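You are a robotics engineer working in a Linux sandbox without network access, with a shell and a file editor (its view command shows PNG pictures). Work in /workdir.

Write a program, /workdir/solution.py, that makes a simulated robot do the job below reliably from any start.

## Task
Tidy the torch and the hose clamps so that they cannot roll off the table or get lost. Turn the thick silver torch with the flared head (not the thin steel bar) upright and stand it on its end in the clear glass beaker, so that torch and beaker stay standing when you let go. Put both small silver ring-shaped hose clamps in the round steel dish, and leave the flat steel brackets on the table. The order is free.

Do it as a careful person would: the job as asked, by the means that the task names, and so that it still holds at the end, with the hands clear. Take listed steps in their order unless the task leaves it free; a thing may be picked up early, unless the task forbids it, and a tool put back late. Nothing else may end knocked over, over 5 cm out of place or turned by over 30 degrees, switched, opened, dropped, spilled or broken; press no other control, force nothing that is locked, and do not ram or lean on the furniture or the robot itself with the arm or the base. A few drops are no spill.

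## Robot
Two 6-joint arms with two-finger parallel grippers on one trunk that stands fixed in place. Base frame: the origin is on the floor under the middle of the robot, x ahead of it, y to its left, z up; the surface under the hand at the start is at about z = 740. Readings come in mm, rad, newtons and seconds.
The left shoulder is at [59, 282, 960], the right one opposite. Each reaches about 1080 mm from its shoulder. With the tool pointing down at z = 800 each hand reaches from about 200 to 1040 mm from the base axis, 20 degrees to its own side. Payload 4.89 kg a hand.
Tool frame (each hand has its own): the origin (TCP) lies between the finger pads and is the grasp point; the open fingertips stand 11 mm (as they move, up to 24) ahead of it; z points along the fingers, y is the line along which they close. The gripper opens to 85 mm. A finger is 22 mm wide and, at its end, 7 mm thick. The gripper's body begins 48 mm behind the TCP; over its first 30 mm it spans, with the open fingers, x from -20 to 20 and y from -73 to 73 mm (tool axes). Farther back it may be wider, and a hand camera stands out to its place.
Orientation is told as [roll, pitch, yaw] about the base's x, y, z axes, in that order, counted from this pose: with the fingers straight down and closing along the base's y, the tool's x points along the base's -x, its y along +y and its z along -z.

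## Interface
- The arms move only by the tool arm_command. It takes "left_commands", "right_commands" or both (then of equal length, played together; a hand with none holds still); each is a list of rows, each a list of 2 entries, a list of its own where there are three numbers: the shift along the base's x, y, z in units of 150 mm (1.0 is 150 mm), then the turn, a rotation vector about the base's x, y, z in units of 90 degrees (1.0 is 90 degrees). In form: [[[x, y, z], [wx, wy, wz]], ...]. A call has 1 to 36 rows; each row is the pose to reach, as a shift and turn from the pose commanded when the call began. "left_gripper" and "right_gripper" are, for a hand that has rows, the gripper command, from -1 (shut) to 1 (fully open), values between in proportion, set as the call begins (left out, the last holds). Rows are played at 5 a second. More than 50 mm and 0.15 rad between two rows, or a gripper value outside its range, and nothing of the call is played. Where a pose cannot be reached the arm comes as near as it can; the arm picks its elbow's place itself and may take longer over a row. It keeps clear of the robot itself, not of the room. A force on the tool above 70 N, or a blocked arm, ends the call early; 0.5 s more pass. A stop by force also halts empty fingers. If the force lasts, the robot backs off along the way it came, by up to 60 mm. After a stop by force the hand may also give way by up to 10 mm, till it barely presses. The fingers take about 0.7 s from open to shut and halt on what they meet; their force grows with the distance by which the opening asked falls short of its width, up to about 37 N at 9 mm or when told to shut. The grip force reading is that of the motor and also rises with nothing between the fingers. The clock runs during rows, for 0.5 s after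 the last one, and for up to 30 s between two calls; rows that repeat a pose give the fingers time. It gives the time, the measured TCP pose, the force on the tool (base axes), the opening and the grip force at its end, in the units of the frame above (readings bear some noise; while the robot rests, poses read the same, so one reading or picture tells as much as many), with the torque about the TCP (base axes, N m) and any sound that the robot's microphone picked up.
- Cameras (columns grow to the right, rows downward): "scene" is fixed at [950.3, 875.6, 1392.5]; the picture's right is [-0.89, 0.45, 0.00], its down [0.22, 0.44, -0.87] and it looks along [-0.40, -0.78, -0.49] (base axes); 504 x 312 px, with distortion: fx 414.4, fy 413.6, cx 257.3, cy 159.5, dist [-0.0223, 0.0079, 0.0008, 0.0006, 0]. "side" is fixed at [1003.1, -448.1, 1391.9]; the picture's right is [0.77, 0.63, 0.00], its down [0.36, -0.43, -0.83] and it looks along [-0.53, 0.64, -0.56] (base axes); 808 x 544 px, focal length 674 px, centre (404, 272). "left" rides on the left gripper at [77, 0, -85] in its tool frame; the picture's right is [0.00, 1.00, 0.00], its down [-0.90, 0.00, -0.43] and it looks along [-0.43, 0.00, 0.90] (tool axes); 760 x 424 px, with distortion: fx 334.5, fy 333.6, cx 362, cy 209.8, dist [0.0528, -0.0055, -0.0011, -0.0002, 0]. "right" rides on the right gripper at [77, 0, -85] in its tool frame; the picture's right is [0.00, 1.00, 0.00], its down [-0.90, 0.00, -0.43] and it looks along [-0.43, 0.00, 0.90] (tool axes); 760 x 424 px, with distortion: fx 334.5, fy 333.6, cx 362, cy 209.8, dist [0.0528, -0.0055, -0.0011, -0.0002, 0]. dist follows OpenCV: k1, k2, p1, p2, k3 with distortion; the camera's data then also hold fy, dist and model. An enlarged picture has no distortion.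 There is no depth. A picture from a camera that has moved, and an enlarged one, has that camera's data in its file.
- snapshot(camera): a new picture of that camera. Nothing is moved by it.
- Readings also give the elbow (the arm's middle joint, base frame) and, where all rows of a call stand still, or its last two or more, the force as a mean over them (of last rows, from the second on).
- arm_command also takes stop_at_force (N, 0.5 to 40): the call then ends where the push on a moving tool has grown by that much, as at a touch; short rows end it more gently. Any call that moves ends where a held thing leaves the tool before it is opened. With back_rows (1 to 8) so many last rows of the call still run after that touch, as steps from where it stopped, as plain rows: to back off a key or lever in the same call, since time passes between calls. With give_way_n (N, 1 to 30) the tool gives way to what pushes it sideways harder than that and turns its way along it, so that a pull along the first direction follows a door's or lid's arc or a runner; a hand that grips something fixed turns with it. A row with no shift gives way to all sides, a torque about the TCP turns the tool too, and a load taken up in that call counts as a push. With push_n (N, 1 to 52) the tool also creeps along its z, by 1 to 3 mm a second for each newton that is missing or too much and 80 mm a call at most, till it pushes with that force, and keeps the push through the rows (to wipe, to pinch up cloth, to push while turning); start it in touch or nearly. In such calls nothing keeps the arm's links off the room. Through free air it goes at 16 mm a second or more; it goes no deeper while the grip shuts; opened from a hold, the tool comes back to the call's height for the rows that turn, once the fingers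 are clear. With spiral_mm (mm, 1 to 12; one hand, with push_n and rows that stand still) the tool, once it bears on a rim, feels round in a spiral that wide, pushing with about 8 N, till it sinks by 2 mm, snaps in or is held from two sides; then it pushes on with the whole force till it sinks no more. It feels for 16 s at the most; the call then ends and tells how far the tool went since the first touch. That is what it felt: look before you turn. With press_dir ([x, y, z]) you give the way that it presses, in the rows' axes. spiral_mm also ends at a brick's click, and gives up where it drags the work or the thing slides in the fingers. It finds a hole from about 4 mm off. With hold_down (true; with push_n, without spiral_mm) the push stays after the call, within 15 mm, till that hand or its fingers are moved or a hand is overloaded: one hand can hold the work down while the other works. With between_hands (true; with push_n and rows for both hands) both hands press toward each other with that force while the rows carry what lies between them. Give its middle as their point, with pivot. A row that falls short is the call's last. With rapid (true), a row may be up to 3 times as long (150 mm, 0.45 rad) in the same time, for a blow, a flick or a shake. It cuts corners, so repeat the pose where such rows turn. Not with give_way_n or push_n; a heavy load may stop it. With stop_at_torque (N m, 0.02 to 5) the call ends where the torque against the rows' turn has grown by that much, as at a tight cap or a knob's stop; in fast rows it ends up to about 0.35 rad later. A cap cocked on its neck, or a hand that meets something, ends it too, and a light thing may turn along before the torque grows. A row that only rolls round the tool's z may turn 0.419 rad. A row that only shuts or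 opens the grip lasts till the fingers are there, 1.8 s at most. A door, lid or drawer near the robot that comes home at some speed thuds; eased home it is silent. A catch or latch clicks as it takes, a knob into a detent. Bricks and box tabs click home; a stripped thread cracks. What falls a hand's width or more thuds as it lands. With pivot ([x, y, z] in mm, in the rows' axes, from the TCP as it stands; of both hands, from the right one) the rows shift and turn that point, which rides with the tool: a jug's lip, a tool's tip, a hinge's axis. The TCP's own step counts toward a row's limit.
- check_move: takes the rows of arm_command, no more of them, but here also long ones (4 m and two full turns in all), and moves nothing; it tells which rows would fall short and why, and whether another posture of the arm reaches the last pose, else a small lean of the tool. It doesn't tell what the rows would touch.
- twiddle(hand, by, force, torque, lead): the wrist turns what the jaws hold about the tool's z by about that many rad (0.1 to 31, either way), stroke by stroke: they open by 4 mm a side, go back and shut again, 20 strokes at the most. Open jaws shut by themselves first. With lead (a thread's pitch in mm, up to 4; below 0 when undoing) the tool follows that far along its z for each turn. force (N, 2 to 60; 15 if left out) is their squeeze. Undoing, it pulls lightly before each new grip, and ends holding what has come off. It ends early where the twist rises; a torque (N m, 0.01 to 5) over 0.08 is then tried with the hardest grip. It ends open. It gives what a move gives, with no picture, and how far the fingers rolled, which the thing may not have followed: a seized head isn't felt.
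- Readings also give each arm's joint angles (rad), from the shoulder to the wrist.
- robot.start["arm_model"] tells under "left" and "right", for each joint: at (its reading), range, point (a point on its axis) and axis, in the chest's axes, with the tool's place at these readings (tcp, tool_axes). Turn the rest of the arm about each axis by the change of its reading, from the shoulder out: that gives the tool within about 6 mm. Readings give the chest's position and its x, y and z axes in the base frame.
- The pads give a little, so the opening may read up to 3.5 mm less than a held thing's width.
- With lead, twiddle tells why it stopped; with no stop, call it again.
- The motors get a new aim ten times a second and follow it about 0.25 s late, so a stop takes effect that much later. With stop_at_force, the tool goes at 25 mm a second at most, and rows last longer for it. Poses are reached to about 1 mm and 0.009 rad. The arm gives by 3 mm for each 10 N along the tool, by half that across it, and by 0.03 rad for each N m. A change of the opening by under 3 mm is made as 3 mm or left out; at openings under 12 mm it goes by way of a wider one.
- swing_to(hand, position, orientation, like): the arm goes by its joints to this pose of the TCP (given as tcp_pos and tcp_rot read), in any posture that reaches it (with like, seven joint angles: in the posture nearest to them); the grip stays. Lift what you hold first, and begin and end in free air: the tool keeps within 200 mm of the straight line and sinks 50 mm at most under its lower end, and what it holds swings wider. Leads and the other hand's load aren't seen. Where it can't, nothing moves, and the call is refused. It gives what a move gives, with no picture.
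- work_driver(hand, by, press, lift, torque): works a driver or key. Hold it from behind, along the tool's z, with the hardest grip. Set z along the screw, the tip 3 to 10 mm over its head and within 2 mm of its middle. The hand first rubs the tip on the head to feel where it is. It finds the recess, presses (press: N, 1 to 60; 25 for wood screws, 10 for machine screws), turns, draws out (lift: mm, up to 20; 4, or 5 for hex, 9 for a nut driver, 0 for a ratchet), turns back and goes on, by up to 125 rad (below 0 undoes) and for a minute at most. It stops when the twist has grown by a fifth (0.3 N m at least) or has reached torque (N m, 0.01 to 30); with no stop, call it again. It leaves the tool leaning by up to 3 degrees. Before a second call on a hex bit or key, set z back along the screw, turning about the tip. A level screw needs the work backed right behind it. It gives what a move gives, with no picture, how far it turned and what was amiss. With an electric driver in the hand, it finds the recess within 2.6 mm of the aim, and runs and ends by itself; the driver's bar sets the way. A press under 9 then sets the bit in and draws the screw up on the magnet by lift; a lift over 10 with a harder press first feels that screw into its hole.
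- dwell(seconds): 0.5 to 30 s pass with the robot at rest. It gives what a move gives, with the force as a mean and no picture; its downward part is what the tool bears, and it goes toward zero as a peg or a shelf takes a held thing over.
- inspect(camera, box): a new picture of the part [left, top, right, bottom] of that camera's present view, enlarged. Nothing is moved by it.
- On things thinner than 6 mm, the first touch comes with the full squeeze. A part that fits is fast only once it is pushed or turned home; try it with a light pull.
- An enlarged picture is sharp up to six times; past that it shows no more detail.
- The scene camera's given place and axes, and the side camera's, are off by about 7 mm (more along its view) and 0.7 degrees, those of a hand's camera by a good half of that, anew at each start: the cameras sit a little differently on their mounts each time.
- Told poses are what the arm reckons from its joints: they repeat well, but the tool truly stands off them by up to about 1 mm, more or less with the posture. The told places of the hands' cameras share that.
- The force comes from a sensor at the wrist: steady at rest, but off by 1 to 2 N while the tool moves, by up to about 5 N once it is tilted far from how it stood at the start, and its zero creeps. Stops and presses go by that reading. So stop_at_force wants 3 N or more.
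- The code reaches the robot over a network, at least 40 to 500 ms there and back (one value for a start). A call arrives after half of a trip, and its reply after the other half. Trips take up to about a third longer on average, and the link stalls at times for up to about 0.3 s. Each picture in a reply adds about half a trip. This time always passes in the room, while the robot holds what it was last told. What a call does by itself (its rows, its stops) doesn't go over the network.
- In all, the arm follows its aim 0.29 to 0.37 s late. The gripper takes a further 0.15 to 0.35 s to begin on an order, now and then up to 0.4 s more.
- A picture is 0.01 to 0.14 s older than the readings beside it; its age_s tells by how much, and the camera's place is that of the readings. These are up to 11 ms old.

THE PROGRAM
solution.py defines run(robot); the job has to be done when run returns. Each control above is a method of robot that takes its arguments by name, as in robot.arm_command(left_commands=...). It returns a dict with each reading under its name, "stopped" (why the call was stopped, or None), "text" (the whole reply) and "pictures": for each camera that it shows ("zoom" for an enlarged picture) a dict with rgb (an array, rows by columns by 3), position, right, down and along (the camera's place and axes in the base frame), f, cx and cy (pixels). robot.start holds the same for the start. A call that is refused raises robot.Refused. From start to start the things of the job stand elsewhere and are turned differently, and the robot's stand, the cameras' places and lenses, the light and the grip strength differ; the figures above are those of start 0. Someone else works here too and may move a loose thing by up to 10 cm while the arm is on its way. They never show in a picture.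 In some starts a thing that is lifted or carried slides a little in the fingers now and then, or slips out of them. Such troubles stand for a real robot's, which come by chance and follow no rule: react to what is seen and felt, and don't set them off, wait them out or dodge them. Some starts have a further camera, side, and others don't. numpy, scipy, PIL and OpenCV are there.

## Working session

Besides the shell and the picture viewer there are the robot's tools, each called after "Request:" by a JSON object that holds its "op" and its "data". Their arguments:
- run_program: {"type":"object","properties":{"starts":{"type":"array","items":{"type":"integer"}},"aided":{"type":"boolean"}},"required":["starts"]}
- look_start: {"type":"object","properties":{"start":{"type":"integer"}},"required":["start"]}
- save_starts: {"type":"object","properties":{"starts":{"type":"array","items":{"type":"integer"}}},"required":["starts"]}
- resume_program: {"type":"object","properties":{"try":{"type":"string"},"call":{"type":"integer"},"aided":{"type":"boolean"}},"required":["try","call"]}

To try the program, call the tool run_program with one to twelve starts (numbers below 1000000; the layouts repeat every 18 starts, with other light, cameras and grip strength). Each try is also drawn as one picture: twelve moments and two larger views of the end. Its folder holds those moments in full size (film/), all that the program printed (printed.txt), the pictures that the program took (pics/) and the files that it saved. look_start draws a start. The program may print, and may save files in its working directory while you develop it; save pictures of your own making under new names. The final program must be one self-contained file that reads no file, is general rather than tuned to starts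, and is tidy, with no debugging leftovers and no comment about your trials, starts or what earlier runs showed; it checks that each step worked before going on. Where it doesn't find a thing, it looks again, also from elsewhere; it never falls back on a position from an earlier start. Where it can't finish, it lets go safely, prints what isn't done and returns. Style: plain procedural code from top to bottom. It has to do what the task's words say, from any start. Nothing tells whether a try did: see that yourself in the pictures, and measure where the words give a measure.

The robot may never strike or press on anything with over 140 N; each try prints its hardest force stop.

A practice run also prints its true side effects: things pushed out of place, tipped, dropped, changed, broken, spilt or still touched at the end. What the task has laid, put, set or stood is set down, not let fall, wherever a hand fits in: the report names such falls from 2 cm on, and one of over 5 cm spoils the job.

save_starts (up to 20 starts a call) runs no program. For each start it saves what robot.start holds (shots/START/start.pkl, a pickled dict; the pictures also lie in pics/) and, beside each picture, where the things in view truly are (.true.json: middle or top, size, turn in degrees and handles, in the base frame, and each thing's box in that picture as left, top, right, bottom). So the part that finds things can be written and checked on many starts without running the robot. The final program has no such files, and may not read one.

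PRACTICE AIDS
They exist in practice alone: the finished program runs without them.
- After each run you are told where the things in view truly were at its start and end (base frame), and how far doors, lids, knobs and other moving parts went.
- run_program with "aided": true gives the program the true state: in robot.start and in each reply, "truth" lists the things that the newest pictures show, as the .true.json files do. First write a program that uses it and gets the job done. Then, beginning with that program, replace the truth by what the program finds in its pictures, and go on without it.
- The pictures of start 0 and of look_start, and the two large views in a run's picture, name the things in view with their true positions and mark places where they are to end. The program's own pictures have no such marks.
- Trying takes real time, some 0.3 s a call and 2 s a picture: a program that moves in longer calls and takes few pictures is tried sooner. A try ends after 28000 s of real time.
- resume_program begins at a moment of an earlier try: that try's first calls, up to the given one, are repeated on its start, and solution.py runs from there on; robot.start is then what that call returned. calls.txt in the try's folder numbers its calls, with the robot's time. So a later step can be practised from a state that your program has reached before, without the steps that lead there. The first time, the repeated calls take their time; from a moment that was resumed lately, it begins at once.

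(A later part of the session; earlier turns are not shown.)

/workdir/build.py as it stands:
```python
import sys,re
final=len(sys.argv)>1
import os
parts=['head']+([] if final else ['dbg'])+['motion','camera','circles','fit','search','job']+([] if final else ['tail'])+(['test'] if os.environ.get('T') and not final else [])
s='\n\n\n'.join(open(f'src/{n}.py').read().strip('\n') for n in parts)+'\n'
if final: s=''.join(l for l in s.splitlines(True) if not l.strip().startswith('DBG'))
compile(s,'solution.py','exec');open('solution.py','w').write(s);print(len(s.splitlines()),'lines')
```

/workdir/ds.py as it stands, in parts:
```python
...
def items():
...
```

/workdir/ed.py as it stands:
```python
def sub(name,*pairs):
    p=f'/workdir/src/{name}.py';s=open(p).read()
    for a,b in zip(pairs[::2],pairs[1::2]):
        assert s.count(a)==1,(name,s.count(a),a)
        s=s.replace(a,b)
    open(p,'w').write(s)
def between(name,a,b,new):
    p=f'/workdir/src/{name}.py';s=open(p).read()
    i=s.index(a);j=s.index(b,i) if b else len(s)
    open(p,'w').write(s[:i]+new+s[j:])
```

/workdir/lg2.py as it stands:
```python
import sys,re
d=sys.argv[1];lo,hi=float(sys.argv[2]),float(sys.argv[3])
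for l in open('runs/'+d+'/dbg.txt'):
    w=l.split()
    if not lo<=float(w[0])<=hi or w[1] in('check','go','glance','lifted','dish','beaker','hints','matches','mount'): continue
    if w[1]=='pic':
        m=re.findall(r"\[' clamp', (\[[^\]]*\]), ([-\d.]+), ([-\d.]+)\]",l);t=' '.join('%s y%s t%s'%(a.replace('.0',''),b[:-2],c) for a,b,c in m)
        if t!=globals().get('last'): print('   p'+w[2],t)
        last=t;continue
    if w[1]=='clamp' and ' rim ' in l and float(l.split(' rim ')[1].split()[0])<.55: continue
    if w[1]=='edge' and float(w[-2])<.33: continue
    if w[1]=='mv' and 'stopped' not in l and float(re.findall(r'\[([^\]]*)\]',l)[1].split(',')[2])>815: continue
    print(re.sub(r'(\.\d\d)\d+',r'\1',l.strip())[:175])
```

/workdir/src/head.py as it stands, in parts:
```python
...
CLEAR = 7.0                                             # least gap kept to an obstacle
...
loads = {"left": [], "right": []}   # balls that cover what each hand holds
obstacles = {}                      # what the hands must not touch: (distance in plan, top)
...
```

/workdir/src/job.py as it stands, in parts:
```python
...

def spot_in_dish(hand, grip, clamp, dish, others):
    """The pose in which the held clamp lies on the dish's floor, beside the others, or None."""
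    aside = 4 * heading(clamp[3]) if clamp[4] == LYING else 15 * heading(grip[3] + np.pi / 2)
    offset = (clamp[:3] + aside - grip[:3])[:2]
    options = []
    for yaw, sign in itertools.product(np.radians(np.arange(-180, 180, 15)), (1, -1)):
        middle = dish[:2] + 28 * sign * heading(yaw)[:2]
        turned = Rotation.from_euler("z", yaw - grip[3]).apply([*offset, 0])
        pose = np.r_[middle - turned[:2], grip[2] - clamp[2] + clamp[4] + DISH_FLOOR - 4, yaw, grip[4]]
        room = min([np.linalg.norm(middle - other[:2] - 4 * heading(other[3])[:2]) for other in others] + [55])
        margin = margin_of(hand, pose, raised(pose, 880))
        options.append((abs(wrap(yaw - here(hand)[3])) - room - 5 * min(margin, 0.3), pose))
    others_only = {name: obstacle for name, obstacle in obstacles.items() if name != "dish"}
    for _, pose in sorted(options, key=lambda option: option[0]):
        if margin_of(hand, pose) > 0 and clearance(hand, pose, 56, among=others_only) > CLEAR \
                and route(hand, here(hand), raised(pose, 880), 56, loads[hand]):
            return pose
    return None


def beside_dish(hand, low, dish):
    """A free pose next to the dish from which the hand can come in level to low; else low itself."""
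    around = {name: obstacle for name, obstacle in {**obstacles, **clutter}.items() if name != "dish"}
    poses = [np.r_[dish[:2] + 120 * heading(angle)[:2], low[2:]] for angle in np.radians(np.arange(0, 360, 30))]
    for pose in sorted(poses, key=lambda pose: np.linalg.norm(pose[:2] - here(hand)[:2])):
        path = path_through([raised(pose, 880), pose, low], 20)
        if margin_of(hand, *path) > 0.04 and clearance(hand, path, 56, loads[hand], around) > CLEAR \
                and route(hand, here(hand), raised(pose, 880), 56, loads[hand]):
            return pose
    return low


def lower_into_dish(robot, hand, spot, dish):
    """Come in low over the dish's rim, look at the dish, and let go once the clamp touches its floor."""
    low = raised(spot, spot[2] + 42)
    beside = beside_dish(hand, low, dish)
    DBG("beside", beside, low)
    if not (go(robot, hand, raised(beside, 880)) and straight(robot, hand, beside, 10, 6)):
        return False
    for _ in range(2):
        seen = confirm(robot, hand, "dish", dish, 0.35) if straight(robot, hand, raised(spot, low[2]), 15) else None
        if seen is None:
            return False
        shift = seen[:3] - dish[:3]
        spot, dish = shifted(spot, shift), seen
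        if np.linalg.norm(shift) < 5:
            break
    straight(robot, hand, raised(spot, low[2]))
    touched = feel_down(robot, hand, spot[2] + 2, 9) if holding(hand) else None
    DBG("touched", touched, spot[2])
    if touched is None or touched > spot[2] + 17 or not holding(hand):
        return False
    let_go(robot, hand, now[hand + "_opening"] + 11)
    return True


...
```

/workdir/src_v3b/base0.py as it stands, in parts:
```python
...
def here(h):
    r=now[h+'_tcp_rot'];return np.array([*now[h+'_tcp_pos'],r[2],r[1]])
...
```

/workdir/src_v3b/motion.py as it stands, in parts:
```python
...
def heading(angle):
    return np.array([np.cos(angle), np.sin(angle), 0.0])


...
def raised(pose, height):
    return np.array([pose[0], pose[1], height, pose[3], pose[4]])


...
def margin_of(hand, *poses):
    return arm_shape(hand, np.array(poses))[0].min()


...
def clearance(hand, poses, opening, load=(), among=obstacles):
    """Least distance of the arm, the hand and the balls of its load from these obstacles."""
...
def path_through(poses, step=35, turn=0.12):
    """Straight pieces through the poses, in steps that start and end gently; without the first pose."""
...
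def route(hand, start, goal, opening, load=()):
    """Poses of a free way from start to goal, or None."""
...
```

```bash
cd /workdir && for d in runs/024_*; do echo $d; grep -E " beside | MODE | dwell | touched |left the tool| clamp grip " $d/dbg.txt | sed 's/stopped in row.*held/held/' | cut -c1-135; done | grep -v MODE | head -70; grep -A8 -m1 " beside " runs/024_start425214/dbg.txt | cut -c1-140; python - <<'E'
import cv2,numpy as np
T=[cv2.resize(cv2.imread('/workdir/runs/023_start%d/map.png'%s),None,fx=1.3,fy=1.3) for s in (419811,427015)]
cv2.imwrite('/workdir/v/a.png',np.hstack(T))
E
```

```text
runs/024_start400000
71.9 clamp grip left [948.77, 119.77, 769.27, -0.24, -0.14] 13 True -7.18
87.5 beside [547.96, 289.38, 821.27, -0.26, -0.14] [463.42, 204.0, 821.27, -0.26, -0.14]
110.2 beside [559.3, 196.69, 821.27, 1.05, -0.14] [559.3, 196.69, 821.27, 1.05, -0.14]
125.6 touched 780.2 779.27
141.7 clamp grip left [927.05, 209.23, 768.91, 1.15, 0.0] 41 True 8.13
156.7 beside [702.99, 64.27, 820.91, 1.05, 0.0] [585.88, 103.94, 820.91, 1.05, 0.0]
169.5 beside [589.89, 78.08, 820.91, 1.05, 0.0] [516.7, 161.67, 820.91, 1.05, 0.0]
185.0 touched 778.8 778.91
runs/024_start401801
80.3 clamp grip left [900.51, 220.25, 767.98, -0.24, 0.0] 13 True -11.65
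103.7 dwell 13.7 [[[869.0, 304.0, 750.0], 0], [[899.0, 238.0, 842.0], 0]]
110.4 dwell 13.7 [[[869.0, 304.0, 750.0], 0], [[899.0, 238.0, 842.0], 0]]
117.3 dwell 13.7 [[[869.0, 304.0, 750.0], 0], [[899.0, 238.0, 842.0], 0]]
117.3 beside [528.73, 349.66, 819.98, -0.26, 0.0] [430.73, 323.58, 819.98, -0.26, 0.0]
136.5 touched 778.5 777.98
154.7 clamp grip left [873.17, 286.13, 767.98, -0.1, 0.0] 13 True 46.85
180.0 dwell 12.9 [[[870.0, 303.0, 841.0], 1], [[429.0, 341.0, 760.0], 0]]
186.8 dwell 12.9 [[[870.0, 303.0, 841.0], 1], [[429.0, 341.0, 760.0], 0]]
193.6 dwell 12.9 [[[870.0, 303.0, 841.0], 1], [[429.0, 341.0, 760.0], 0]]
193.6 beside [381.17, 329.13, 819.98, 0.0, 0.0] [381.17, 329.13, 819.98, 0.0, 0.0]
211.9 touched 778.7 777.98
runs/024_start403602
75.0 clamp grip left [908.24, 242.43, 768.91, 1.09, 0.0] 41 True 6.47
80.3 clamp grip left [907.76, 243.6, 768.91, 1.06, 0.0] 41 True 6.82
92.8 beside [555.03, 175.74, 820.91, 1.05, 0.0] [465.28, 143.98, 820.91, 1.05, 0.0]
106.0 beside [473.3, 211.31, 820.91, 1.05, 0.0] [487.48, 119.56, 820.91, 1.05, 0.0]
121.6 touched 778.9 778.91
139.0 clamp grip left [877.56, 308.79, 768.91, 1.47, 0.0] 41 True 8.48
153.5   mv left [877.6, 309.3, 860.0, 1.46, -0.0] [877.8, 309.3, 859.9] F [-0.2, 0.4, -0.3] o 30.0 held thing left the tool; the comman
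160.7 clamp grip left [893.41, 284.64, 768.91, -0.45, 0.0] 41 True 12.9
177.9 beside [591.49, 18.45, 820.91, -1.83, 0.0] [478.6, 47.79, 820.91, -1.83, 0.0]
180.5   mv left [591.49, 18.45, 880.0, -1.83, 0.0] [759.1, 166.7, 880.0] F [0.0, 0.3, 0.3] o 13.2 held thing left the tool; the command
196.1 clamp grip left [813.29, 191.24, 770.22, -1.3, -0.14] 41 True 5.82
211.1 beside [511.51, 219.19, 822.22, -1.83, -0.14] [445.12, 86.56, 822.22, -1.83, -0.14]
230.6 touched 784.4 780.22
runs/024_start405403
90.9 clamp grip left [852.0, 240.57, 770.28, -0.24, -0.26] 46 True -1.49
96.8 clamp grip left [852.14, 240.31, 773.06, -0.73, 0.0] 46 True 4.87
120.9 dwell 49.9 [[[819.0, 304.0, 750.0], 0], [[849.0, 240.0, 843.0], 0]]
127.8 dwell 49.9 [[[819.0, 304.0, 750.0], 0], [[849.0, 240.0, 843.0], 0]]
134.8 dwell 49.9 [[[819.0, 304.0, 750.0], 0], [[849.0, 240.0, 843.0], 0]]
134.8 beside [527.86, 544.22, 820.17, -0.79, 0.0] [485.73, 629.42, 820.17, -0.79, 0.0]
155.2 touched 779.2 778.17
207.4 clamp grip left [826.33, 304.09, 768.17, -0.17, 0.0] 46 True 17.71
232.8 dwell 48.8 [[[819.0, 304.0, 841.0], 0], [[486.0, 623.0, 760.0], 0]]
239.8 dwell 48.8 [[[819.0, 304.0, 841.0], 0], [[486.0, 623.0, 760.0], 0]]
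246.7 dwell 48.8 [[[819.0, 304.0, 841.0], 0], [[486.0, 623.0, 760.0], 0]]
246.7 beside [440.66, 655.23, 820.17, -0.26, 0.0] [440.66, 655.23, 820.17, -0.26, 0.0]
266.5 touched 777.6 778.17
runs/024_start425214
72.1 clamp grip left [907.58, 142.51, 768.91, 1.15, 0.0] 41 True 7.33
88.0 beside [535.33, 393.4, 820.91, 1.05, 0.0] [535.33, 393.4, 820.91, 1.05, 0.0]
101.5 touched None 778.91
165.2 clamp grip left [877.9, 208.4, 768.91, 1.47, 0.0] 41 True 7.35
180.9 beside [580.98, 261.31, 820.91, 1.57, 0.0] [520.98, 341.23, 820.91, 1.57, 0.0]
197.2 touched 778.8 778.91
88.0 beside [535.33, 393.4, 820.91, 1.05, 0.0] [535.33, 393.4, 820.91, 1.05, 0.0]
88.0 go left [535.33, 393.4, 880.0, 1.05, 0.0] 3
93.1   mv left [535.33, 393.4, 880.0, 1.05, 0.0] [534.9, 393.8, 880.0] F [0.2, 0.2, -0.4] o 41.3  
96.5   mv left [535.33, 393.4, 820.91, 1.05, 0.0] [535.3, 393.8, 821.1] F [-0.3, 0.1, 0.0] o 41.3  
97.5   mv left [535.33, 393.4, 820.91, 1.05, 0.0] [534.8, 392.8, 821.1] F [-0.3, 0.4, -0.1] o 41.3  
97.5   pic 21 left [521.0, 365.0, 782.0, 0.0] [['torch', [410.0, 0.0, 762.0], -134.0, 0], ['beaker', [591.0, 58.0, 787.0], -115.0, 0], [' cl
97.5 dish [520.34, 365.46] 0.57
98.9   mv left [534.87, 393.68, 820.91, 1.05, 0.0] [535.2, 393.8, 820.9] F [-0.4, 0.3, -0.2] o 41.3  
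101.5   mv left [535.2, 393.8, 820.9, 1.05, -0.0] [535.2, 393.8, 820.9] F [-0.3, 0.6, 0.3] o 60.0  
```

View /workdir/v/a.png

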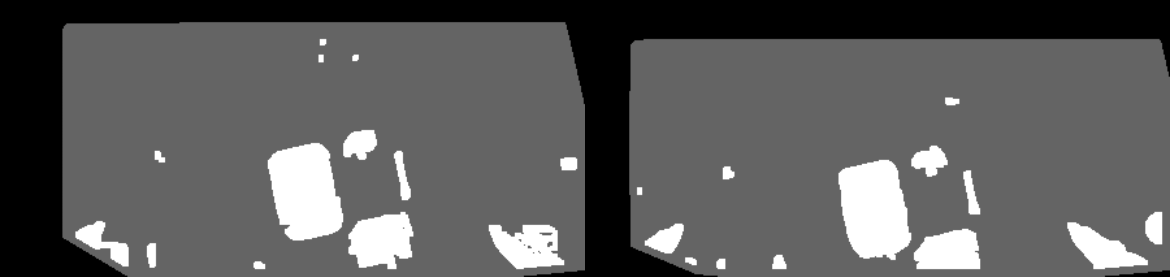

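```bash
cd /workdir && python - <<'E'
from ed import *
between('job','def beside_dish(','def lower_into_dish(','''def beside_dish(hand, low, dish):
    """A free pose next to the dish from which the hand can come in level to low; else low itself."""
    poses = [np.r_[dish[:2] + 120 * heading(angle)[:2], low[2:]] for angle in np.radians(np.arange(0, 360, 30))]
    for pose in sorted(poses, key=lambda pose: np.linalg.norm(pose[:2] - here(hand)[:2])):
        path = path_through([raised(pose, 880), pose, low], 20)
        gap = min(clearance(hand, path, 56, loads[hand], all_but_dish()),
                  clearance(hand, pose, 56, loads[hand], clutter))
        if gap > CLEAR and margin_of(hand, *path) > 0 and route(hand, here(hand), raised(pose, 880), 56, loads[hand]):
            return pose
    return low


''')
sub('job','''    others_only = {name: obstacle for name, obstacle in obstacles.items() if name != "dish"}
''','','among=others_only','among=all_but_dish()',
'''def spot_in_dish(''','''def all_but_dish():
    return {name: obstacle for name, obstacle in obstacles.items() if name != "dish"}


def spot_in_dish(''')
E
python build.py; awk 'length>120 && !/DBG/{print FNR": "length}' src/job.py
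```

```text
1403 lines
```

Request:
{"op": "run_program", "data": {"starts": [500000,501801,503602,505403,507204,509005], "aided": false}}

```text
start 500000: the program ran to its end; ended at 251 s after 127 calls; force stops 0; side effects: none; picture: runs/025_start500000/film.png
truly, at the start (base frame, mm): torch middle [414.0, -16.0, 762.0], turned -38.0 degrees; measuring beaker middle [552.0, -348.0, 787.0], turned -8.0 degrees; hose clamp middle [819.0, 254.0, 750.0], turned -90.0 degrees; parts dish middle [511.0, 409.0, 761.0], turned -98.0 degrees; hose clamp middle [849.0, 189.0, 750.0], turned -90.0 degrees; plus key middle [666.0, 246.0, 785.0], slid to -0.0 (shut 0.0, open 2.0); display lead middle [673.0, 339.0, 752.0]; power key middle [653.0, 244.0, 771.0], slid to -0.0 (shut 0.0, open 2.0); minus key middle [640.0, 242.0, 757.0], slid to -0.0 (shut 0.0, open 2.0); handlebar display middle [683.0, 219.0, 767.0], turned -90.0 degrees; cut-off brake middle [718.0, -408.0, 756.0], turned -90.0 degrees; throttle grip middle [755.0, 331.0, 760.0], turned to -0.0 degrees (shut 0.0, open 65.0); case lid middle [818.0, 38.0, 780.0], turned to -0.0 degrees (shut 0.0, open 170.0); extension bar middle [450.0, 147.0, 749.0], turned 0.0 degrees
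truly, at the end (base frame, mm): torch middle [555.0, -349.0, 826.0], turned 115.0 degrees; measuring beaker middle [552.0, -348.0, 787.0], turned -8.0 degrees; hose clamp middle [496.0, 381.0, 760.0], turned -95.0 degrees; parts dish middle [511.0, 409.0, 761.0], turned -98.0 degrees; hose clamp middle [510.0, 435.0, 760.0], turned -91.0 degrees; right clamp band middle [530.0, 438.0, 760.0], turned to 0.0 degrees (shut 0.0, open 15.0); left clamp screw middle [487.0, 363.0, 760.0], turned to 0.3 degrees (shut 0.0, open 360.0); left clamp band middle [516.0, 382.0, 760.0], turned to 0.0 degrees (shut 0.0, open 15.0); display lead middle [673.0, 339.0, 752.0]; plus key middle [666.0, 246.0, 785.0], slid to -0.0 (shut 0.0, open 2.0); power key middle [653.0, 244.0, 771.0], slid to -0.0 (shut 0.0, open 2.0)
truly, parts that move: plus key slides from 0 (shut) to 2 (open) mm: -0 at the start, -0 to -0 on the way, -0 at the end; power key slides from 0 (shut) to 2 (open) mm: -0 at the start, -0 to -0 on the way, -0 at the end; minus key slides from 0 (shut) to 2 (open) mm: -0 at the start, -0 to -0 on the way, -0 at the end; throttle grip turns from 0 (shut) to 65 (open) degrees: -0 at the start, -0 to -0 on the way, -0 at the end; case lid turns from 0 (shut) to 170 (open) degrees: -0 at the start, -0 to -0 on the way, -0 at the end; zip slider slides from 0 (shut) to 197 (open) mm: 0 at the start, 0 to 0 on the way, 0 at the end; left clamp screw turns from 0 (shut) to 360 (open) degrees: 0 at the start, 0 to 0.3 on the way, 0.3 at the end; left clamp band turns from 0 (shut) to 15 (open) degrees: -0 at the start, -0 to -0 on the way, 0 at the end
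Done: both hose clamps lie in the dish and the torch stands in the beaker.

start 501801: the program ran to its end; ended at 290 s after 126 calls; force stops 0; side effects: none; picture: runs/025_start501801/film.png
truly, at the start (base frame, mm): torch middle [484.0, -193.0, 762.0], turned -75.0 degrees; measuring beaker middle [410.0, -368.0, 787.0], turned -16.0 degrees; hose clamp middle [819.0, 254.0, 750.0], turned -90.0 degrees; parts dish middle [395.0, 137.0, 761.0], turned 133.0 degrees; hose clamp middle [849.0, 189.0, 750.0], turned -90.0 degrees; plus key middle [666.0, 246.0, 785.0], slid to -0.0 (shut 0.0, open 2.0); power key middle [653.0, 244.0, 771.0], slid to -0.0 (shut 0.0, open 2.0); minus key middle [640.0, 242.0, 757.0], slid to -0.0 (shut 0.0, open 2.0); handlebar display middle [683.0, 219.0, 767.0], turned -90.0 degrees; display lead middle [673.0, 339.0, 752.0]; cut-off brake middle [718.0, -408.0, 756.0], turned -90.0 degrees; zip slider middle [708.0, 113.0, 765.0], slid to 0.0 (shut 0.0, open 197.0)
truly, at the end (base frame, mm): torch middle [413.0, -369.0, 826.0], turned 114.0 degrees; measuring beaker middle [410.0, -368.0, 787.0], turned -16.0 degrees; hose clamp middle [382.0, 111.0, 760.0], turned -102.0 degrees; parts dish middle [395.0, 137.0, 761.0], turned 133.0 degrees; hose clamp middle [396.0, 163.0, 760.0], turned -89.0 degrees; display lead middle [673.0, 339.0, 752.0]; plus key middle [666.0, 246.0, 785.0], slid to -0.0 (shut 0.0, open 2.0); right clamp band middle [416.0, 167.0, 760.0], turned to 0.0 degrees (shut 0.0, open 15.0)
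truly, parts that move: plus key slides from 0 (shut) to 2 (open) mm: -0 at the start, -0 to -0 on the way, -0 at the end; power key slides from 0 (shut) to 2 (open) mm: -0 at the start, -0 to -0 on the way, -0 at the end; minus key slides from 0 (shut) to 2 (open) mm: -0 at the start, -0 to -0 on the way, -0 at the end; zip slider slides from 0 (shut) to 197 (open) mm: 0 at the start, 0 to 0 on the way, 0 at the end; throttle grip turns from 0 (shut) to 65 (open) degrees: -0 at the start, -0 to -0 on the way, -0 at the end; left clamp screw turns from 0 (shut) to 360 (open) degrees: 0 at the start, 0 to 0.4 on the way, 0.4 at the end; left clamp band turns from 0 (shut) to 15 (open) degrees: -0 at the start, -0 to -0 on the way, 0 at the end; right clamp screw turns from 0 (shut) to 360 (open) degrees: -0 at the start, -0 to 0.4 on the way, 0.4 at the end
Done: both hose clamps lie in the dish and the torch stands in the beaker.

start 503602: the program ran to its end; ended at 292 s after 142 calls; force stops 0; side effects: none; picture: runs/025_start503602/film.png
truly, at the start (base frame, mm): torch middle [411.0, 62.0, 762.0], turned 104.0 degrees; measuring beaker middle [470.0, -231.0, 787.0], turned 117.0 degrees; hose clamp middle [819.0, 254.0, 750.0], turned -90.0 degrees; parts dish middle [365.0, 427.0, 761.0], turned 11.0 degrees; hose clamp middle [849.0, 189.0, 750.0], turned -90.0 degrees; extension bar middle [450.0, 201.0, 749.0], turned 0.0 degrees; plus key middle [666.0, 246.0, 785.0], slid to -0.0 (shut 0.0, open 2.0); power key middle [653.0, 244.0, 771.0], slid to -0.0 (shut 0.0, open 2.0); display lead middle [673.0, 339.0, 752.0]; minus key middle [640.0, 243.0, 757.0], slid to -0.0 (shut 0.0, open 2.0); zip slider middle [708.0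, 113.0, 765.0], slid to 0.0 (shut 0.0, open 197.0)
truly, at the end (base frame, mm): torch middle [467.0, -230.0, 826.0], turned -45.0 degrees; measuring beaker middle [470.0, -231.0, 787.0], turned 117.0 degrees; hose clamp middle [358.0, 396.0, 760.0], turned -84.0 degrees; parts dish middle [365.0, 427.0, 761.0], turned 11.0 degrees; hose clamp middle [364.0, 452.0, 760.0], turned -91.0 degrees; right clamp band middle [384.0, 455.0, 760.0], turned to 0.0 degrees (shut 0.0, open 15.0); right clamp screw middle [357.0, 434.0, 760.0], turned to 0.3 degrees (shut 0.0, open 360.0); left clamp band middle [377.0, 401.0, 760.0], turned to 0.0 degrees (shut 0.0, open 15.0); left clamp screw middle [353.0, 376.0, 760.0], turned to 0.3 degrees (shut 0.0, open 360.0); extension bar middle [450.0, 201.0, 749.0], turned 0.0 degrees; display lead middle [673.0, 339.0, 752.0]; plus key middle [666.0, 246.0, 785.0], slid to -0.0 (shut 0.0, open 2.0); power key middle [653.0, 244.0, 771.0], slid to -0.0 (shut 0.0, open 2.0)
truly, parts that move: plus key slides from 0 (shut) to 2 (open) mm: -0 at the start, -0 to -0 on the way, -0 at the end; power key slides from 0 (shut) to 2 (open) mm: -0 at the start, -0 to -0 on the way, -0 at the end; minus key slides from 0 (shut) to 2 (open) mm: -0 at the start, -0 to -0 on the way, -0 at the end; zip slider slides from 0 (shut) to 197 (open) mm: 0 at the start, 0 to 0 on the way, 0 at the end; throttle grip turns from 0 (shut) to 65 (open) degrees: -0 at the start, -0 to -0 on the way, -0 at the end; left clamp screw turns from 0 (shut) to 360 (open) degrees: 0 at the start, 0 to 0.3 on the way, 0.3 at the end; left clamp band turns from 0 (shut) to 15 (open) degrees: -0 at the start, -0 to -0 on the way, 0 at the end; right clamp screw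 turns from 0 (shut) to 360 (open) degrees: -0 at the start, -0 to 0.3 on the way, 0.3 at the end
The right hand lost its load, 108 mm above the table.
Done: both hose clamps lie in the dish and the torch stands in the beaker.

start 505403: the program ran to its end; ended at 268 s after 137 calls; force stops 0; side effects: none; picture: runs/025_start505403/film.png
truly, at the start (base frame, mm): torch middle [461.0, -105.0, 762.0], turned 81.0 degrees; measuring beaker middle [625.0, -276.0, 787.0], turned -132.0 degrees; hose clamp middle [869.0, 254.0, 750.0], turned -90.0 degrees; parts dish middle [422.0, 395.0, 761.0], turned 162.0 degrees; hose clamp middle [899.0, 189.0, 750.0], turned -90.0 degrees; plus key middle [716.0, 246.0, 785.0], slid to -0.0 (shut 0.0, open 2.0); power key middle [703.0, 244.0, 771.0], slid to -0.0 (shut 0.0, open 2.0); minus key middle [690.0, 243.0, 757.0], slid to -0.0 (shut 0.0, open 2.0); display lead middle [723.0, 339.0, 752.0]; handlebar display middle [733.0, 219.0, 767.0], turned -90.0 degrees; throttle grip middle [804.0, 331.0, 760.0], turned to -0.0 degrees (shut 0.0, open 65.0)
truly, at the end (base frame, mm): torch middle [623.0, -276.0, 826.0], turned -66.0 degrees; measuring beaker middle [625.0, -276.0, 787.0], turned -132.0 degrees; hose clamp middle [407.0, 368.0, 760.0], turned -99.0 degrees; parts dish middle [422.0, 395.0, 761.0], turned 162.0 degrees; hose clamp middle [429.0, 420.0, 760.0], turned -95.0 degrees; right clamp band middle [449.0, 422.0, 760.0], turned to 0.0 degrees (shut 0.0, open 15.0); right clamp screw middle [421.0, 402.0, 760.0], turned to 0.3 degrees (shut 0.0, open 360.0); left clamp band middle [427.0, 368.0, 760.0], turned to 0.0 degrees (shut 0.0, open 15.0); left clamp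 screw middle [397.0, 351.0, 760.0], turned to 0.3 degrees (shut 0.0, open 360.0)
truly, parts that move: plus key slides from 0 (shut) to 2 (open) mm: -0 at the start, -0 to -0 on the way, -0 at the end; power key slides from 0 (shut) to 2 (open) mm: -0 at the start, -0 to -0 on the way, -0 at the end; minus key slides from 0 (shut) to 2 (open) mm: -0 at the start, -0 to -0 on the way, -0 at the end; throttle grip turns from 0 (shut) to 65 (open) degrees: -0 at the start, -0 to -0 on the way, -0 at the end; zip slider slides from 0 (shut) to 197 (open) mm: 0 at the start, 0 to 0 on the way, 0 at the end; left clamp screw turns from 0 (shut) to 360 (open) degrees: 0 at the start, 0 to 0.3 on the way, 0.3 at the end; left clamp band turns from 0 (shut) to 15 (open) degrees: -0 at the start, -0 to -0 on the way, 0 at the end; right clamp screw turns from 0 (shut) to 360 (open) degrees: -0 at the start, -0 to 0.3 on the way, 0.3 at the end
Done: both hose clamps lie in the dish and the torch stands in the beaker.

start 507204: the program ran to its end; ended at 333 s after 162 calls; force stops 0; side effects: none; picture: runs/025_start507204/film.png
truly, at the start (base frame, mm): torch middle [410.0, 0.0, 762.0], turned -133.0 degrees; measuring beaker middle [591.0, 59.0, 787.0], turned -114.0 degrees; hose clamp middle [869.0, 204.0, 750.0], turned -90.0 degrees; parts dish middle [520.0, 365.0, 761.0], turned 143.0 degrees; hose clamp middle [899.0, 139.0, 750.0], turned -90.0 degrees; plus key middle [716.0, 196.0, 785.0], slid to -0.0 (shut 0.0, open 2.0); display lead middle [723.0, 289.0, 752.0]; power key middle [703.0, 194.0, 771.0], slid to -0.0 (shut 0.0, open 2.0); minus key middle [690.0, 193.0, 757.0], slid to -0.0 (shut 0.0, open 2.0); extension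 bar middle [500.0, 162.0, 749.0], turned 0.0 degrees
truly, at the end (base frame, mm): torch middle [592.0, 56.0, 826.0], turned 135.0 degrees; measuring beaker middle [591.0, 59.0, 787.0], turned -114.0 degrees; hose clamp middle [504.0, 336.0, 760.0], turned -95.0 degrees; parts dish middle [520.0, 365.0, 761.0], turned 143.0 degrees; hose clamp middle [526.0, 390.0, 760.0], turned -94.0 degrees; right clamp screw middle [518.0, 372.0, 760.0], turned to 0.4 degrees (shut 0.0, open 360.0); right clamp band middle [546.0, 392.0, 760.0], turned to 0.0 degrees (shut 0.0, open 15.0); left clamp band middle [524.0, 337.0, 760.0], turned to 0.0 degrees (shut 0.0, open 15.0); left clamp screw middle [496.0, 318.0, 760.0], turned to 0.3 degrees (shut 0.0, open 360.0)
truly, parts that move: plus key slides from 0 (shut) to 2 (open) mm: -0 at the start, -0 to -0 on the way, -0 at the end; power key slides from 0 (shut) to 2 (open) mm: -0 at the start, -0 to -0 on the way, -0 at the end; minus key slides from 0 (shut) to 2 (open) mm: -0 at the start, -0 to -0 on the way, -0 at the end; throttle grip turns from 0 (shut) to 65 (open) degrees: -0 at the start, -0 to -0 on the way, -0 at the end; zip slider slides from 0 (shut) to 197 (open) mm: 0 at the start, 0 to 0 on the way, 0 at the end; left clamp screw turns from 0 (shut) to 360 (open) degrees: 0 at the start, 0 to 0.3 on the way, 0.3 at the end; left clamp band turns from 0 (shut) to 15 (open) degrees: -0 at the start, -0 to -0 on the way, 0 at the end; cut-off lever turns from 0 (shut) to 26 (open) degrees: -0 at the start, -0 to -0 on the way, -0 at the end
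Done: both hose clamps lie in the dish and the torch stands in the beaker.

start 509005: the program ran to its end; ended at 272 s after 122 calls; force stops 0; side effects: none; picture: runs/025_start509005/film.png
truly, at the start (base frame, mm): torch middle [603.0, -420.0, 762.0], turned -103.0 degrees; measuring beaker middle [522.0, -611.0, 787.0], turned 43.0 degrees; hose clamp middle [869.0, 204.0, 750.0], turned -90.0 degrees; parts dish middle [480.0, 222.0, 761.0], turned 20.0 degrees; hose clamp middle [899.0, 139.0, 750.0], turned -90.0 degrees; plus key middle [716.0, 196.0, 785.0], slid to -0.0 (shut 0.0, open 2.0); power key middle [703.0, 194.0, 771.0], slid to -0.0 (shut 0.0, open 2.0); minus key middle [690.0, 192.0, 757.0], slid to -0.0 (shut 0.0, open 2.0); handlebar display middle [733.0, 169.0, 767.0], turned -90.0 degrees; zip slider middle [758.0, 63.0, 765.0], slid to 0.0 (shut 0.0, open 197.0); display lead middle [723.0, 289.0, 752.0]; extension bar middle [500.0, -130.0, 749.0], turned 0.0 degrees; throttle grip middle [805.0, 281.0, 760.0], turned to -0.0 degrees (shut 0.0, open 65.0); cut-off brake middle [768.0, -458.0, 756.0], turned -90.0 degrees
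truly, at the end (base frame, mm): torch middle [524.0, -612.0, 826.0], turned 89.0 degrees; measuring beaker middle [522.0, -611.0, 787.0], turned 43.0 degrees; hose clamp middle [458.0, 200.0, 760.0], turned -116.0 degrees; parts dish middle [480.0, 222.0, 761.0], turned 20.0 degrees; hose clamp middle [485.0, 246.0, 760.0], turned -92.0 degrees; right clamp band middle [505.0, 248.0, 760.0], turned to 0.0 degrees (shut 0.0, open 15.0); right clamp screw middle [478.0, 228.0, 760.0], turned to 0.3 degrees (shut 0.0, open 360.0); left clamp band middle [477.0, 194.0, 760.0], turned to 0.0 degrees (shut 0.0, open 15.0); left clamp screw middle [444.0, 186.0, 760.0], turned to 0.3 degrees (shut 0.0, open 360.0)
truly, parts that move: plus key slides from 0 (shut) to 2 (open) mm: -0 at the start, -0 to -0 on the way, -0 at the end; power key slides from 0 (shut) to 2 (open) mm: -0 at the start, -0 to -0 on the way, -0 at the end; minus key slides from 0 (shut) to 2 (open) mm: -0 at the start, -0 to -0 on the way, -0 at the end; zip slider slides from 0 (shut) to 197 (open) mm: 0 at the start, 0 to 0 on the way, 0 at the end; throttle grip turns from 0 (shut) to 65 (open) degrees: -0 at the start, -0 to -0 on the way, -0 at the end; left clamp screw turns from 0 (shut) to 360 (open) degrees: 0 at the start, 0 to 0.3 on the way, 0.3 at the end; left clamp band turns from 0 (shut) to 15 (open) degrees: -0 at the start, -0 to -0 on the way, 0 at the end; cut-off lever turns from 0 (shut) to 26 (open) degrees: -0 at the start, -0 to -0 on the way, -0 at the end
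Done: both hose clamps lie in the dish and the torch stands in the beaker.
```

```bash
cd /workdir && python ev.py '025_*' | cut -c1-220; python - <<'E'
import glob,re,numpy as np
for f in sorted(glob.glob('runs/025*/dbg.txt')):
    L=open(f).read().splitlines();out=[]
    for i,l in enumerate(L):
        if ' beside ' in l:
            a,b=[np.array(eval(x)) for x in re.findall(r'\[[^\]]*\]',l)]
            s=[x.split()[-1] for x in L[i:i+9] if x.split()[1]=='dish']
            out.append((np.round(a[:2]-b[:2]).tolist(),s))
    print(f.split('/')[1],out)
E
python lg2.py 025_start507204 170 335 | cut -c1-150 | head -60
```

```text
025_start500000 250.7 END [] grips 2 1 glances 12 | 
     hold -49/11/127:0.43 -50/13/126:0.42 -49/12/126:0.41 stands ['0.52'] touch [0, 0, 0]
025_start501801 289.8 END [] grips 3 1 glances 11 | 
     hold -48/10/126:0.41 -46/11/126:0.48 -46/11/126:0.5 stands ['0.5'] touch [1, 1, 1]
025_start503602 291.6 END [] grips 2 2 glances 13 | SLIP@210.6 [423.3, 22.8, 848.3]
     hold -49/12/126:0.38 -47/12/125:0.44 -47/12/125:0.43 stands ['0.48'] touch [0, 0, 1]
025_start505403 268.2 END [] grips 2 2 glances 13 | 
     hold -48/11/126:0.48 -48/12/125:0.47 -49/12/125:0.47 stands ['0.5'] touch [0, 0, 0]
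025_start507204 333.4 END [] grips 2 2 glances 16 | shift@215.0 STOP@251.0 z765.4
     hold -51/15/126:0.38 -50/15/127:0.45 -50/17/129:0.42 stands ['0.51'] touch [1, 1, -1]
025_start509005 272.0 END [] grips 2 1 glances 11 | 
     hold -49/11/126:0.45 -46/11/126:0.52 -46/10/128:0.5 stands ['0.57'] touch [-1, 0, 3]
025_start500000 [([96.0, -91.0], ['0.48']), ([111.0, -37.0], ['0.56'])]
025_start501801 [([113.0, -31.0], ['0.54']), ([110.0, 83.0], ['0.54'])]
025_start503602 [([96.0, -91.0], ['0.49']), ([104.0, -36.0], ['0.58'])]
025_start505403 [([89.0, -88.0], ['0.54']), ([110.0, -37.0], ['0.59'])]
025_start507204 [([89.0, -88.0], ['0.52']), ([111.0, -37.0], ['0.61'])]
025_start509005 [([105.0, -28.0], ['0.5']), ([132.0, 21.0], ['0.56'])]
   p32 
172.2 clamp [510.34, 340.39, 766.0] 4.4 rim 0.91 housing 0.58
172.2 clamp [531.85, 394.63, 766.0] 4.4 rim 0.89 housing 0.62
172.2 IN DISH [[510.34, 340.39, 766.0, 4.4], [531.85, 394.63, 766.0, 4.4]]
180.7 torch [[0.22, 431.99, 27.06, 0.83], [0.36, 409.28, 2.59, 3.96]]
180.7 torch grip left [437.83, 33.38, 766.49, 0.82, 0.79] True 45.38
185.8 torch [[0.45, 408.88, 2.07, -2.32], [0.21, 430.48, 20.64, 0.77]]
189.3   mv left [437.48, 32.83, 811.49, 0.82, 0.79] [437.4, 32.9, 811.5] F [0.9, -0.5, 3.1] o 52.1
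189.3 torch [[0.09, 408.22, -7.52, -2.14], [0.06, 373.05, -19.51, 0.93]]
192.1   mv left [437.4, 32.9, 811.6, 0.82, 0.78] [437.4, 32.9, 811.6] F [1.2, -0.6, 3.3] o 52.1
202.3 torch [[0.24, 474.8, -16.6, 1.23], [0.27, 461.22, -47.59, 4.33]]
202.3 torch [[0.21, 506.12, 163.35, 0.05], [0.15, 460.33, 163.01, 3.15]]
209.4 torch [[0.24, 479.66, -17.26, 1.13], [0.5, 468.55, -51.41, 4.34]]
215.0 shift right 0 [468.55, -51.41, 760.0, -1.42]
224.5 torch [[0.34, 474.09, -53.38, -1.94], [0.25, 488.94, -14.51, 1.21]]
229.9   mv right [482.14, -32.37, 810.63, 1.21, 0.0] [482.2, -32.5, 810.8] F [0.0, 0.1, 0.1] o 52.4
229.9 torch [[0.33, 473.32, -52.8, -1.95], [0.26, 476.06, -42.31, 1.42]]
233.8   mv right [482.14, -32.37, 765.63, 1.21, 0.0] [481.8, -32.5, 765.1] F [0.0, 0.1, 0.2] o 52.4
233.8 torch [[0.31, 470.71, -51.88, -1.94], [0.18, 482.49, -19.87, 1.29]]
237.2   mv right [481.7, -32.4, 765.4, 1.21, 0.0] [481.7, -32.4, 765.4] F [-0.3, 0.2, 0.7] o 30.0
248.3   mv right [465.6, -29.7, 780.63, 1.72, 0.0] [465.3, -29.9, 781.1] F [0.0, -0.4, -1.7] o 30.0
251.0   mv right [465.6, -29.7, 755.63, 1.72, 0.0] [465.7, -29.1, 765.4] F [0.1, 0.0, -1.6] o 30.0 stopped in row 10 (right hand): the force on the to
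253.6   mv right [465.7, -29.1, 765.5, 1.72, 0.0] [465.7, -29.1, 765.5] F [0.3, -0.1, 0.5] o 51.7
266.4 torch [[0.24, 466.16, -21.68, 1.78], [0.45, 469.72, -52.52, 4.85]]
271.1 torch grip left [463.97, -10.92, 766.49, 1.71, 0.79] True 45.38
278.6 torch [[0.46, 467.42, -51.12, -1.42], [0.21, 463.68, -23.9, 1.78]]
282.0   mv left [461.28, -9.57, 811.49, 1.72, 0.79] [461.7, -9.1, 812.2] F [0.9, 0.5, 0.6] o 52.1
282.0 torch [[0.46, 466.88, -51.31, -1.43], [0.19, 463.5, -24.35, 1.78]]
285.9   mv left [461.28, -9.57, 766.49, 1.72, 0.79] [461.0, -9.5, 766.1] F [1.2, 0.6, 0.7] o 52.1
285.9 torch [[0.48, 466.83, -50.99, -1.43], [0.19, 466.57, -27.95, 1.72]]
289.2   mv left [461.0, -9.5, 766.2, 1.72, 0.78] [461.0, -9.5, 766.2] F [1.2, 0.8, 0.8] o 30.0
292.2 hold [-50.52, 14.9, 1.06, 126.35] 0.38 [0.22, 0.38, 0.38, 0.37, 0.31, 0.31, 0.32, 0.18, 0.18]
301.3 hold [-49.98, 14.71, 1.36, 126.65] 0.45 [0.24, 0.43, 0.45, 0.45, 0.35, 0.27, 0.21, 0.2, 0.2]
306.4 hold [-49.85, 16.78, 1.19, 128.66] 0.42 [0.34, 0.41, 0.42, 0.42, 0.33, 0.26, 0.28, 0.21, 0.21]
319.6   mv left [590.2, 44.8, 853.66, 1.57, -0.87] [590.3, 44.5, 869.1] F [-3.8, 0.5, 2.6] o 30.0 stopped in row 10 (left hand): the force on the tool
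319.6 touched 869.1 869.66
327.1 stands 0.51
333.4 END []
```

```bash
cd /workdir && python build.py final && grep -nE "DBG|truth|open\(|imwrite|_run|__import__" solution.py; awk 'length>120{print FILENAME": "FNR": "length}' solution.py; python - <<'E'
import ast,re
s=open('solution.py').read();t=ast.parse(s)
names=[n.name for n in t.body if isinstance(n,ast.FunctionDef)]
for n in t.body:
    if isinstance(n,ast.Assign):
        for x in ast.walk(n.targets[0]):
            if isinstance(x,ast.Name): names.append(x.id)
print('unused',[n for n in names if len(re.findall(r'\b'+n+r'\b',s))<2])
for f in ast.walk(t):
    if isinstance(f,ast.FunctionDef):
        st={x.id for x in ast.walk(f) if isinstance(x,ast.Name) and isinstance(x.ctx,ast.Store)}|{a.arg for a in f.args.args}
        ld={x.id for x in ast.walk(f) if isinstance(x,ast.Name) and isinstance(x.ctx,ast.Load)}
        if st-ld-{'_'}: print(f.name,st-ld-{'_'})
E
cp solution.py final_v4.py; rm -rf src_v4; cp -r src src_v4; md5sum solution.py
```

```text
1348 lines
unused []
7b6112b5754850f6e66878de185856ce  solution.py
```

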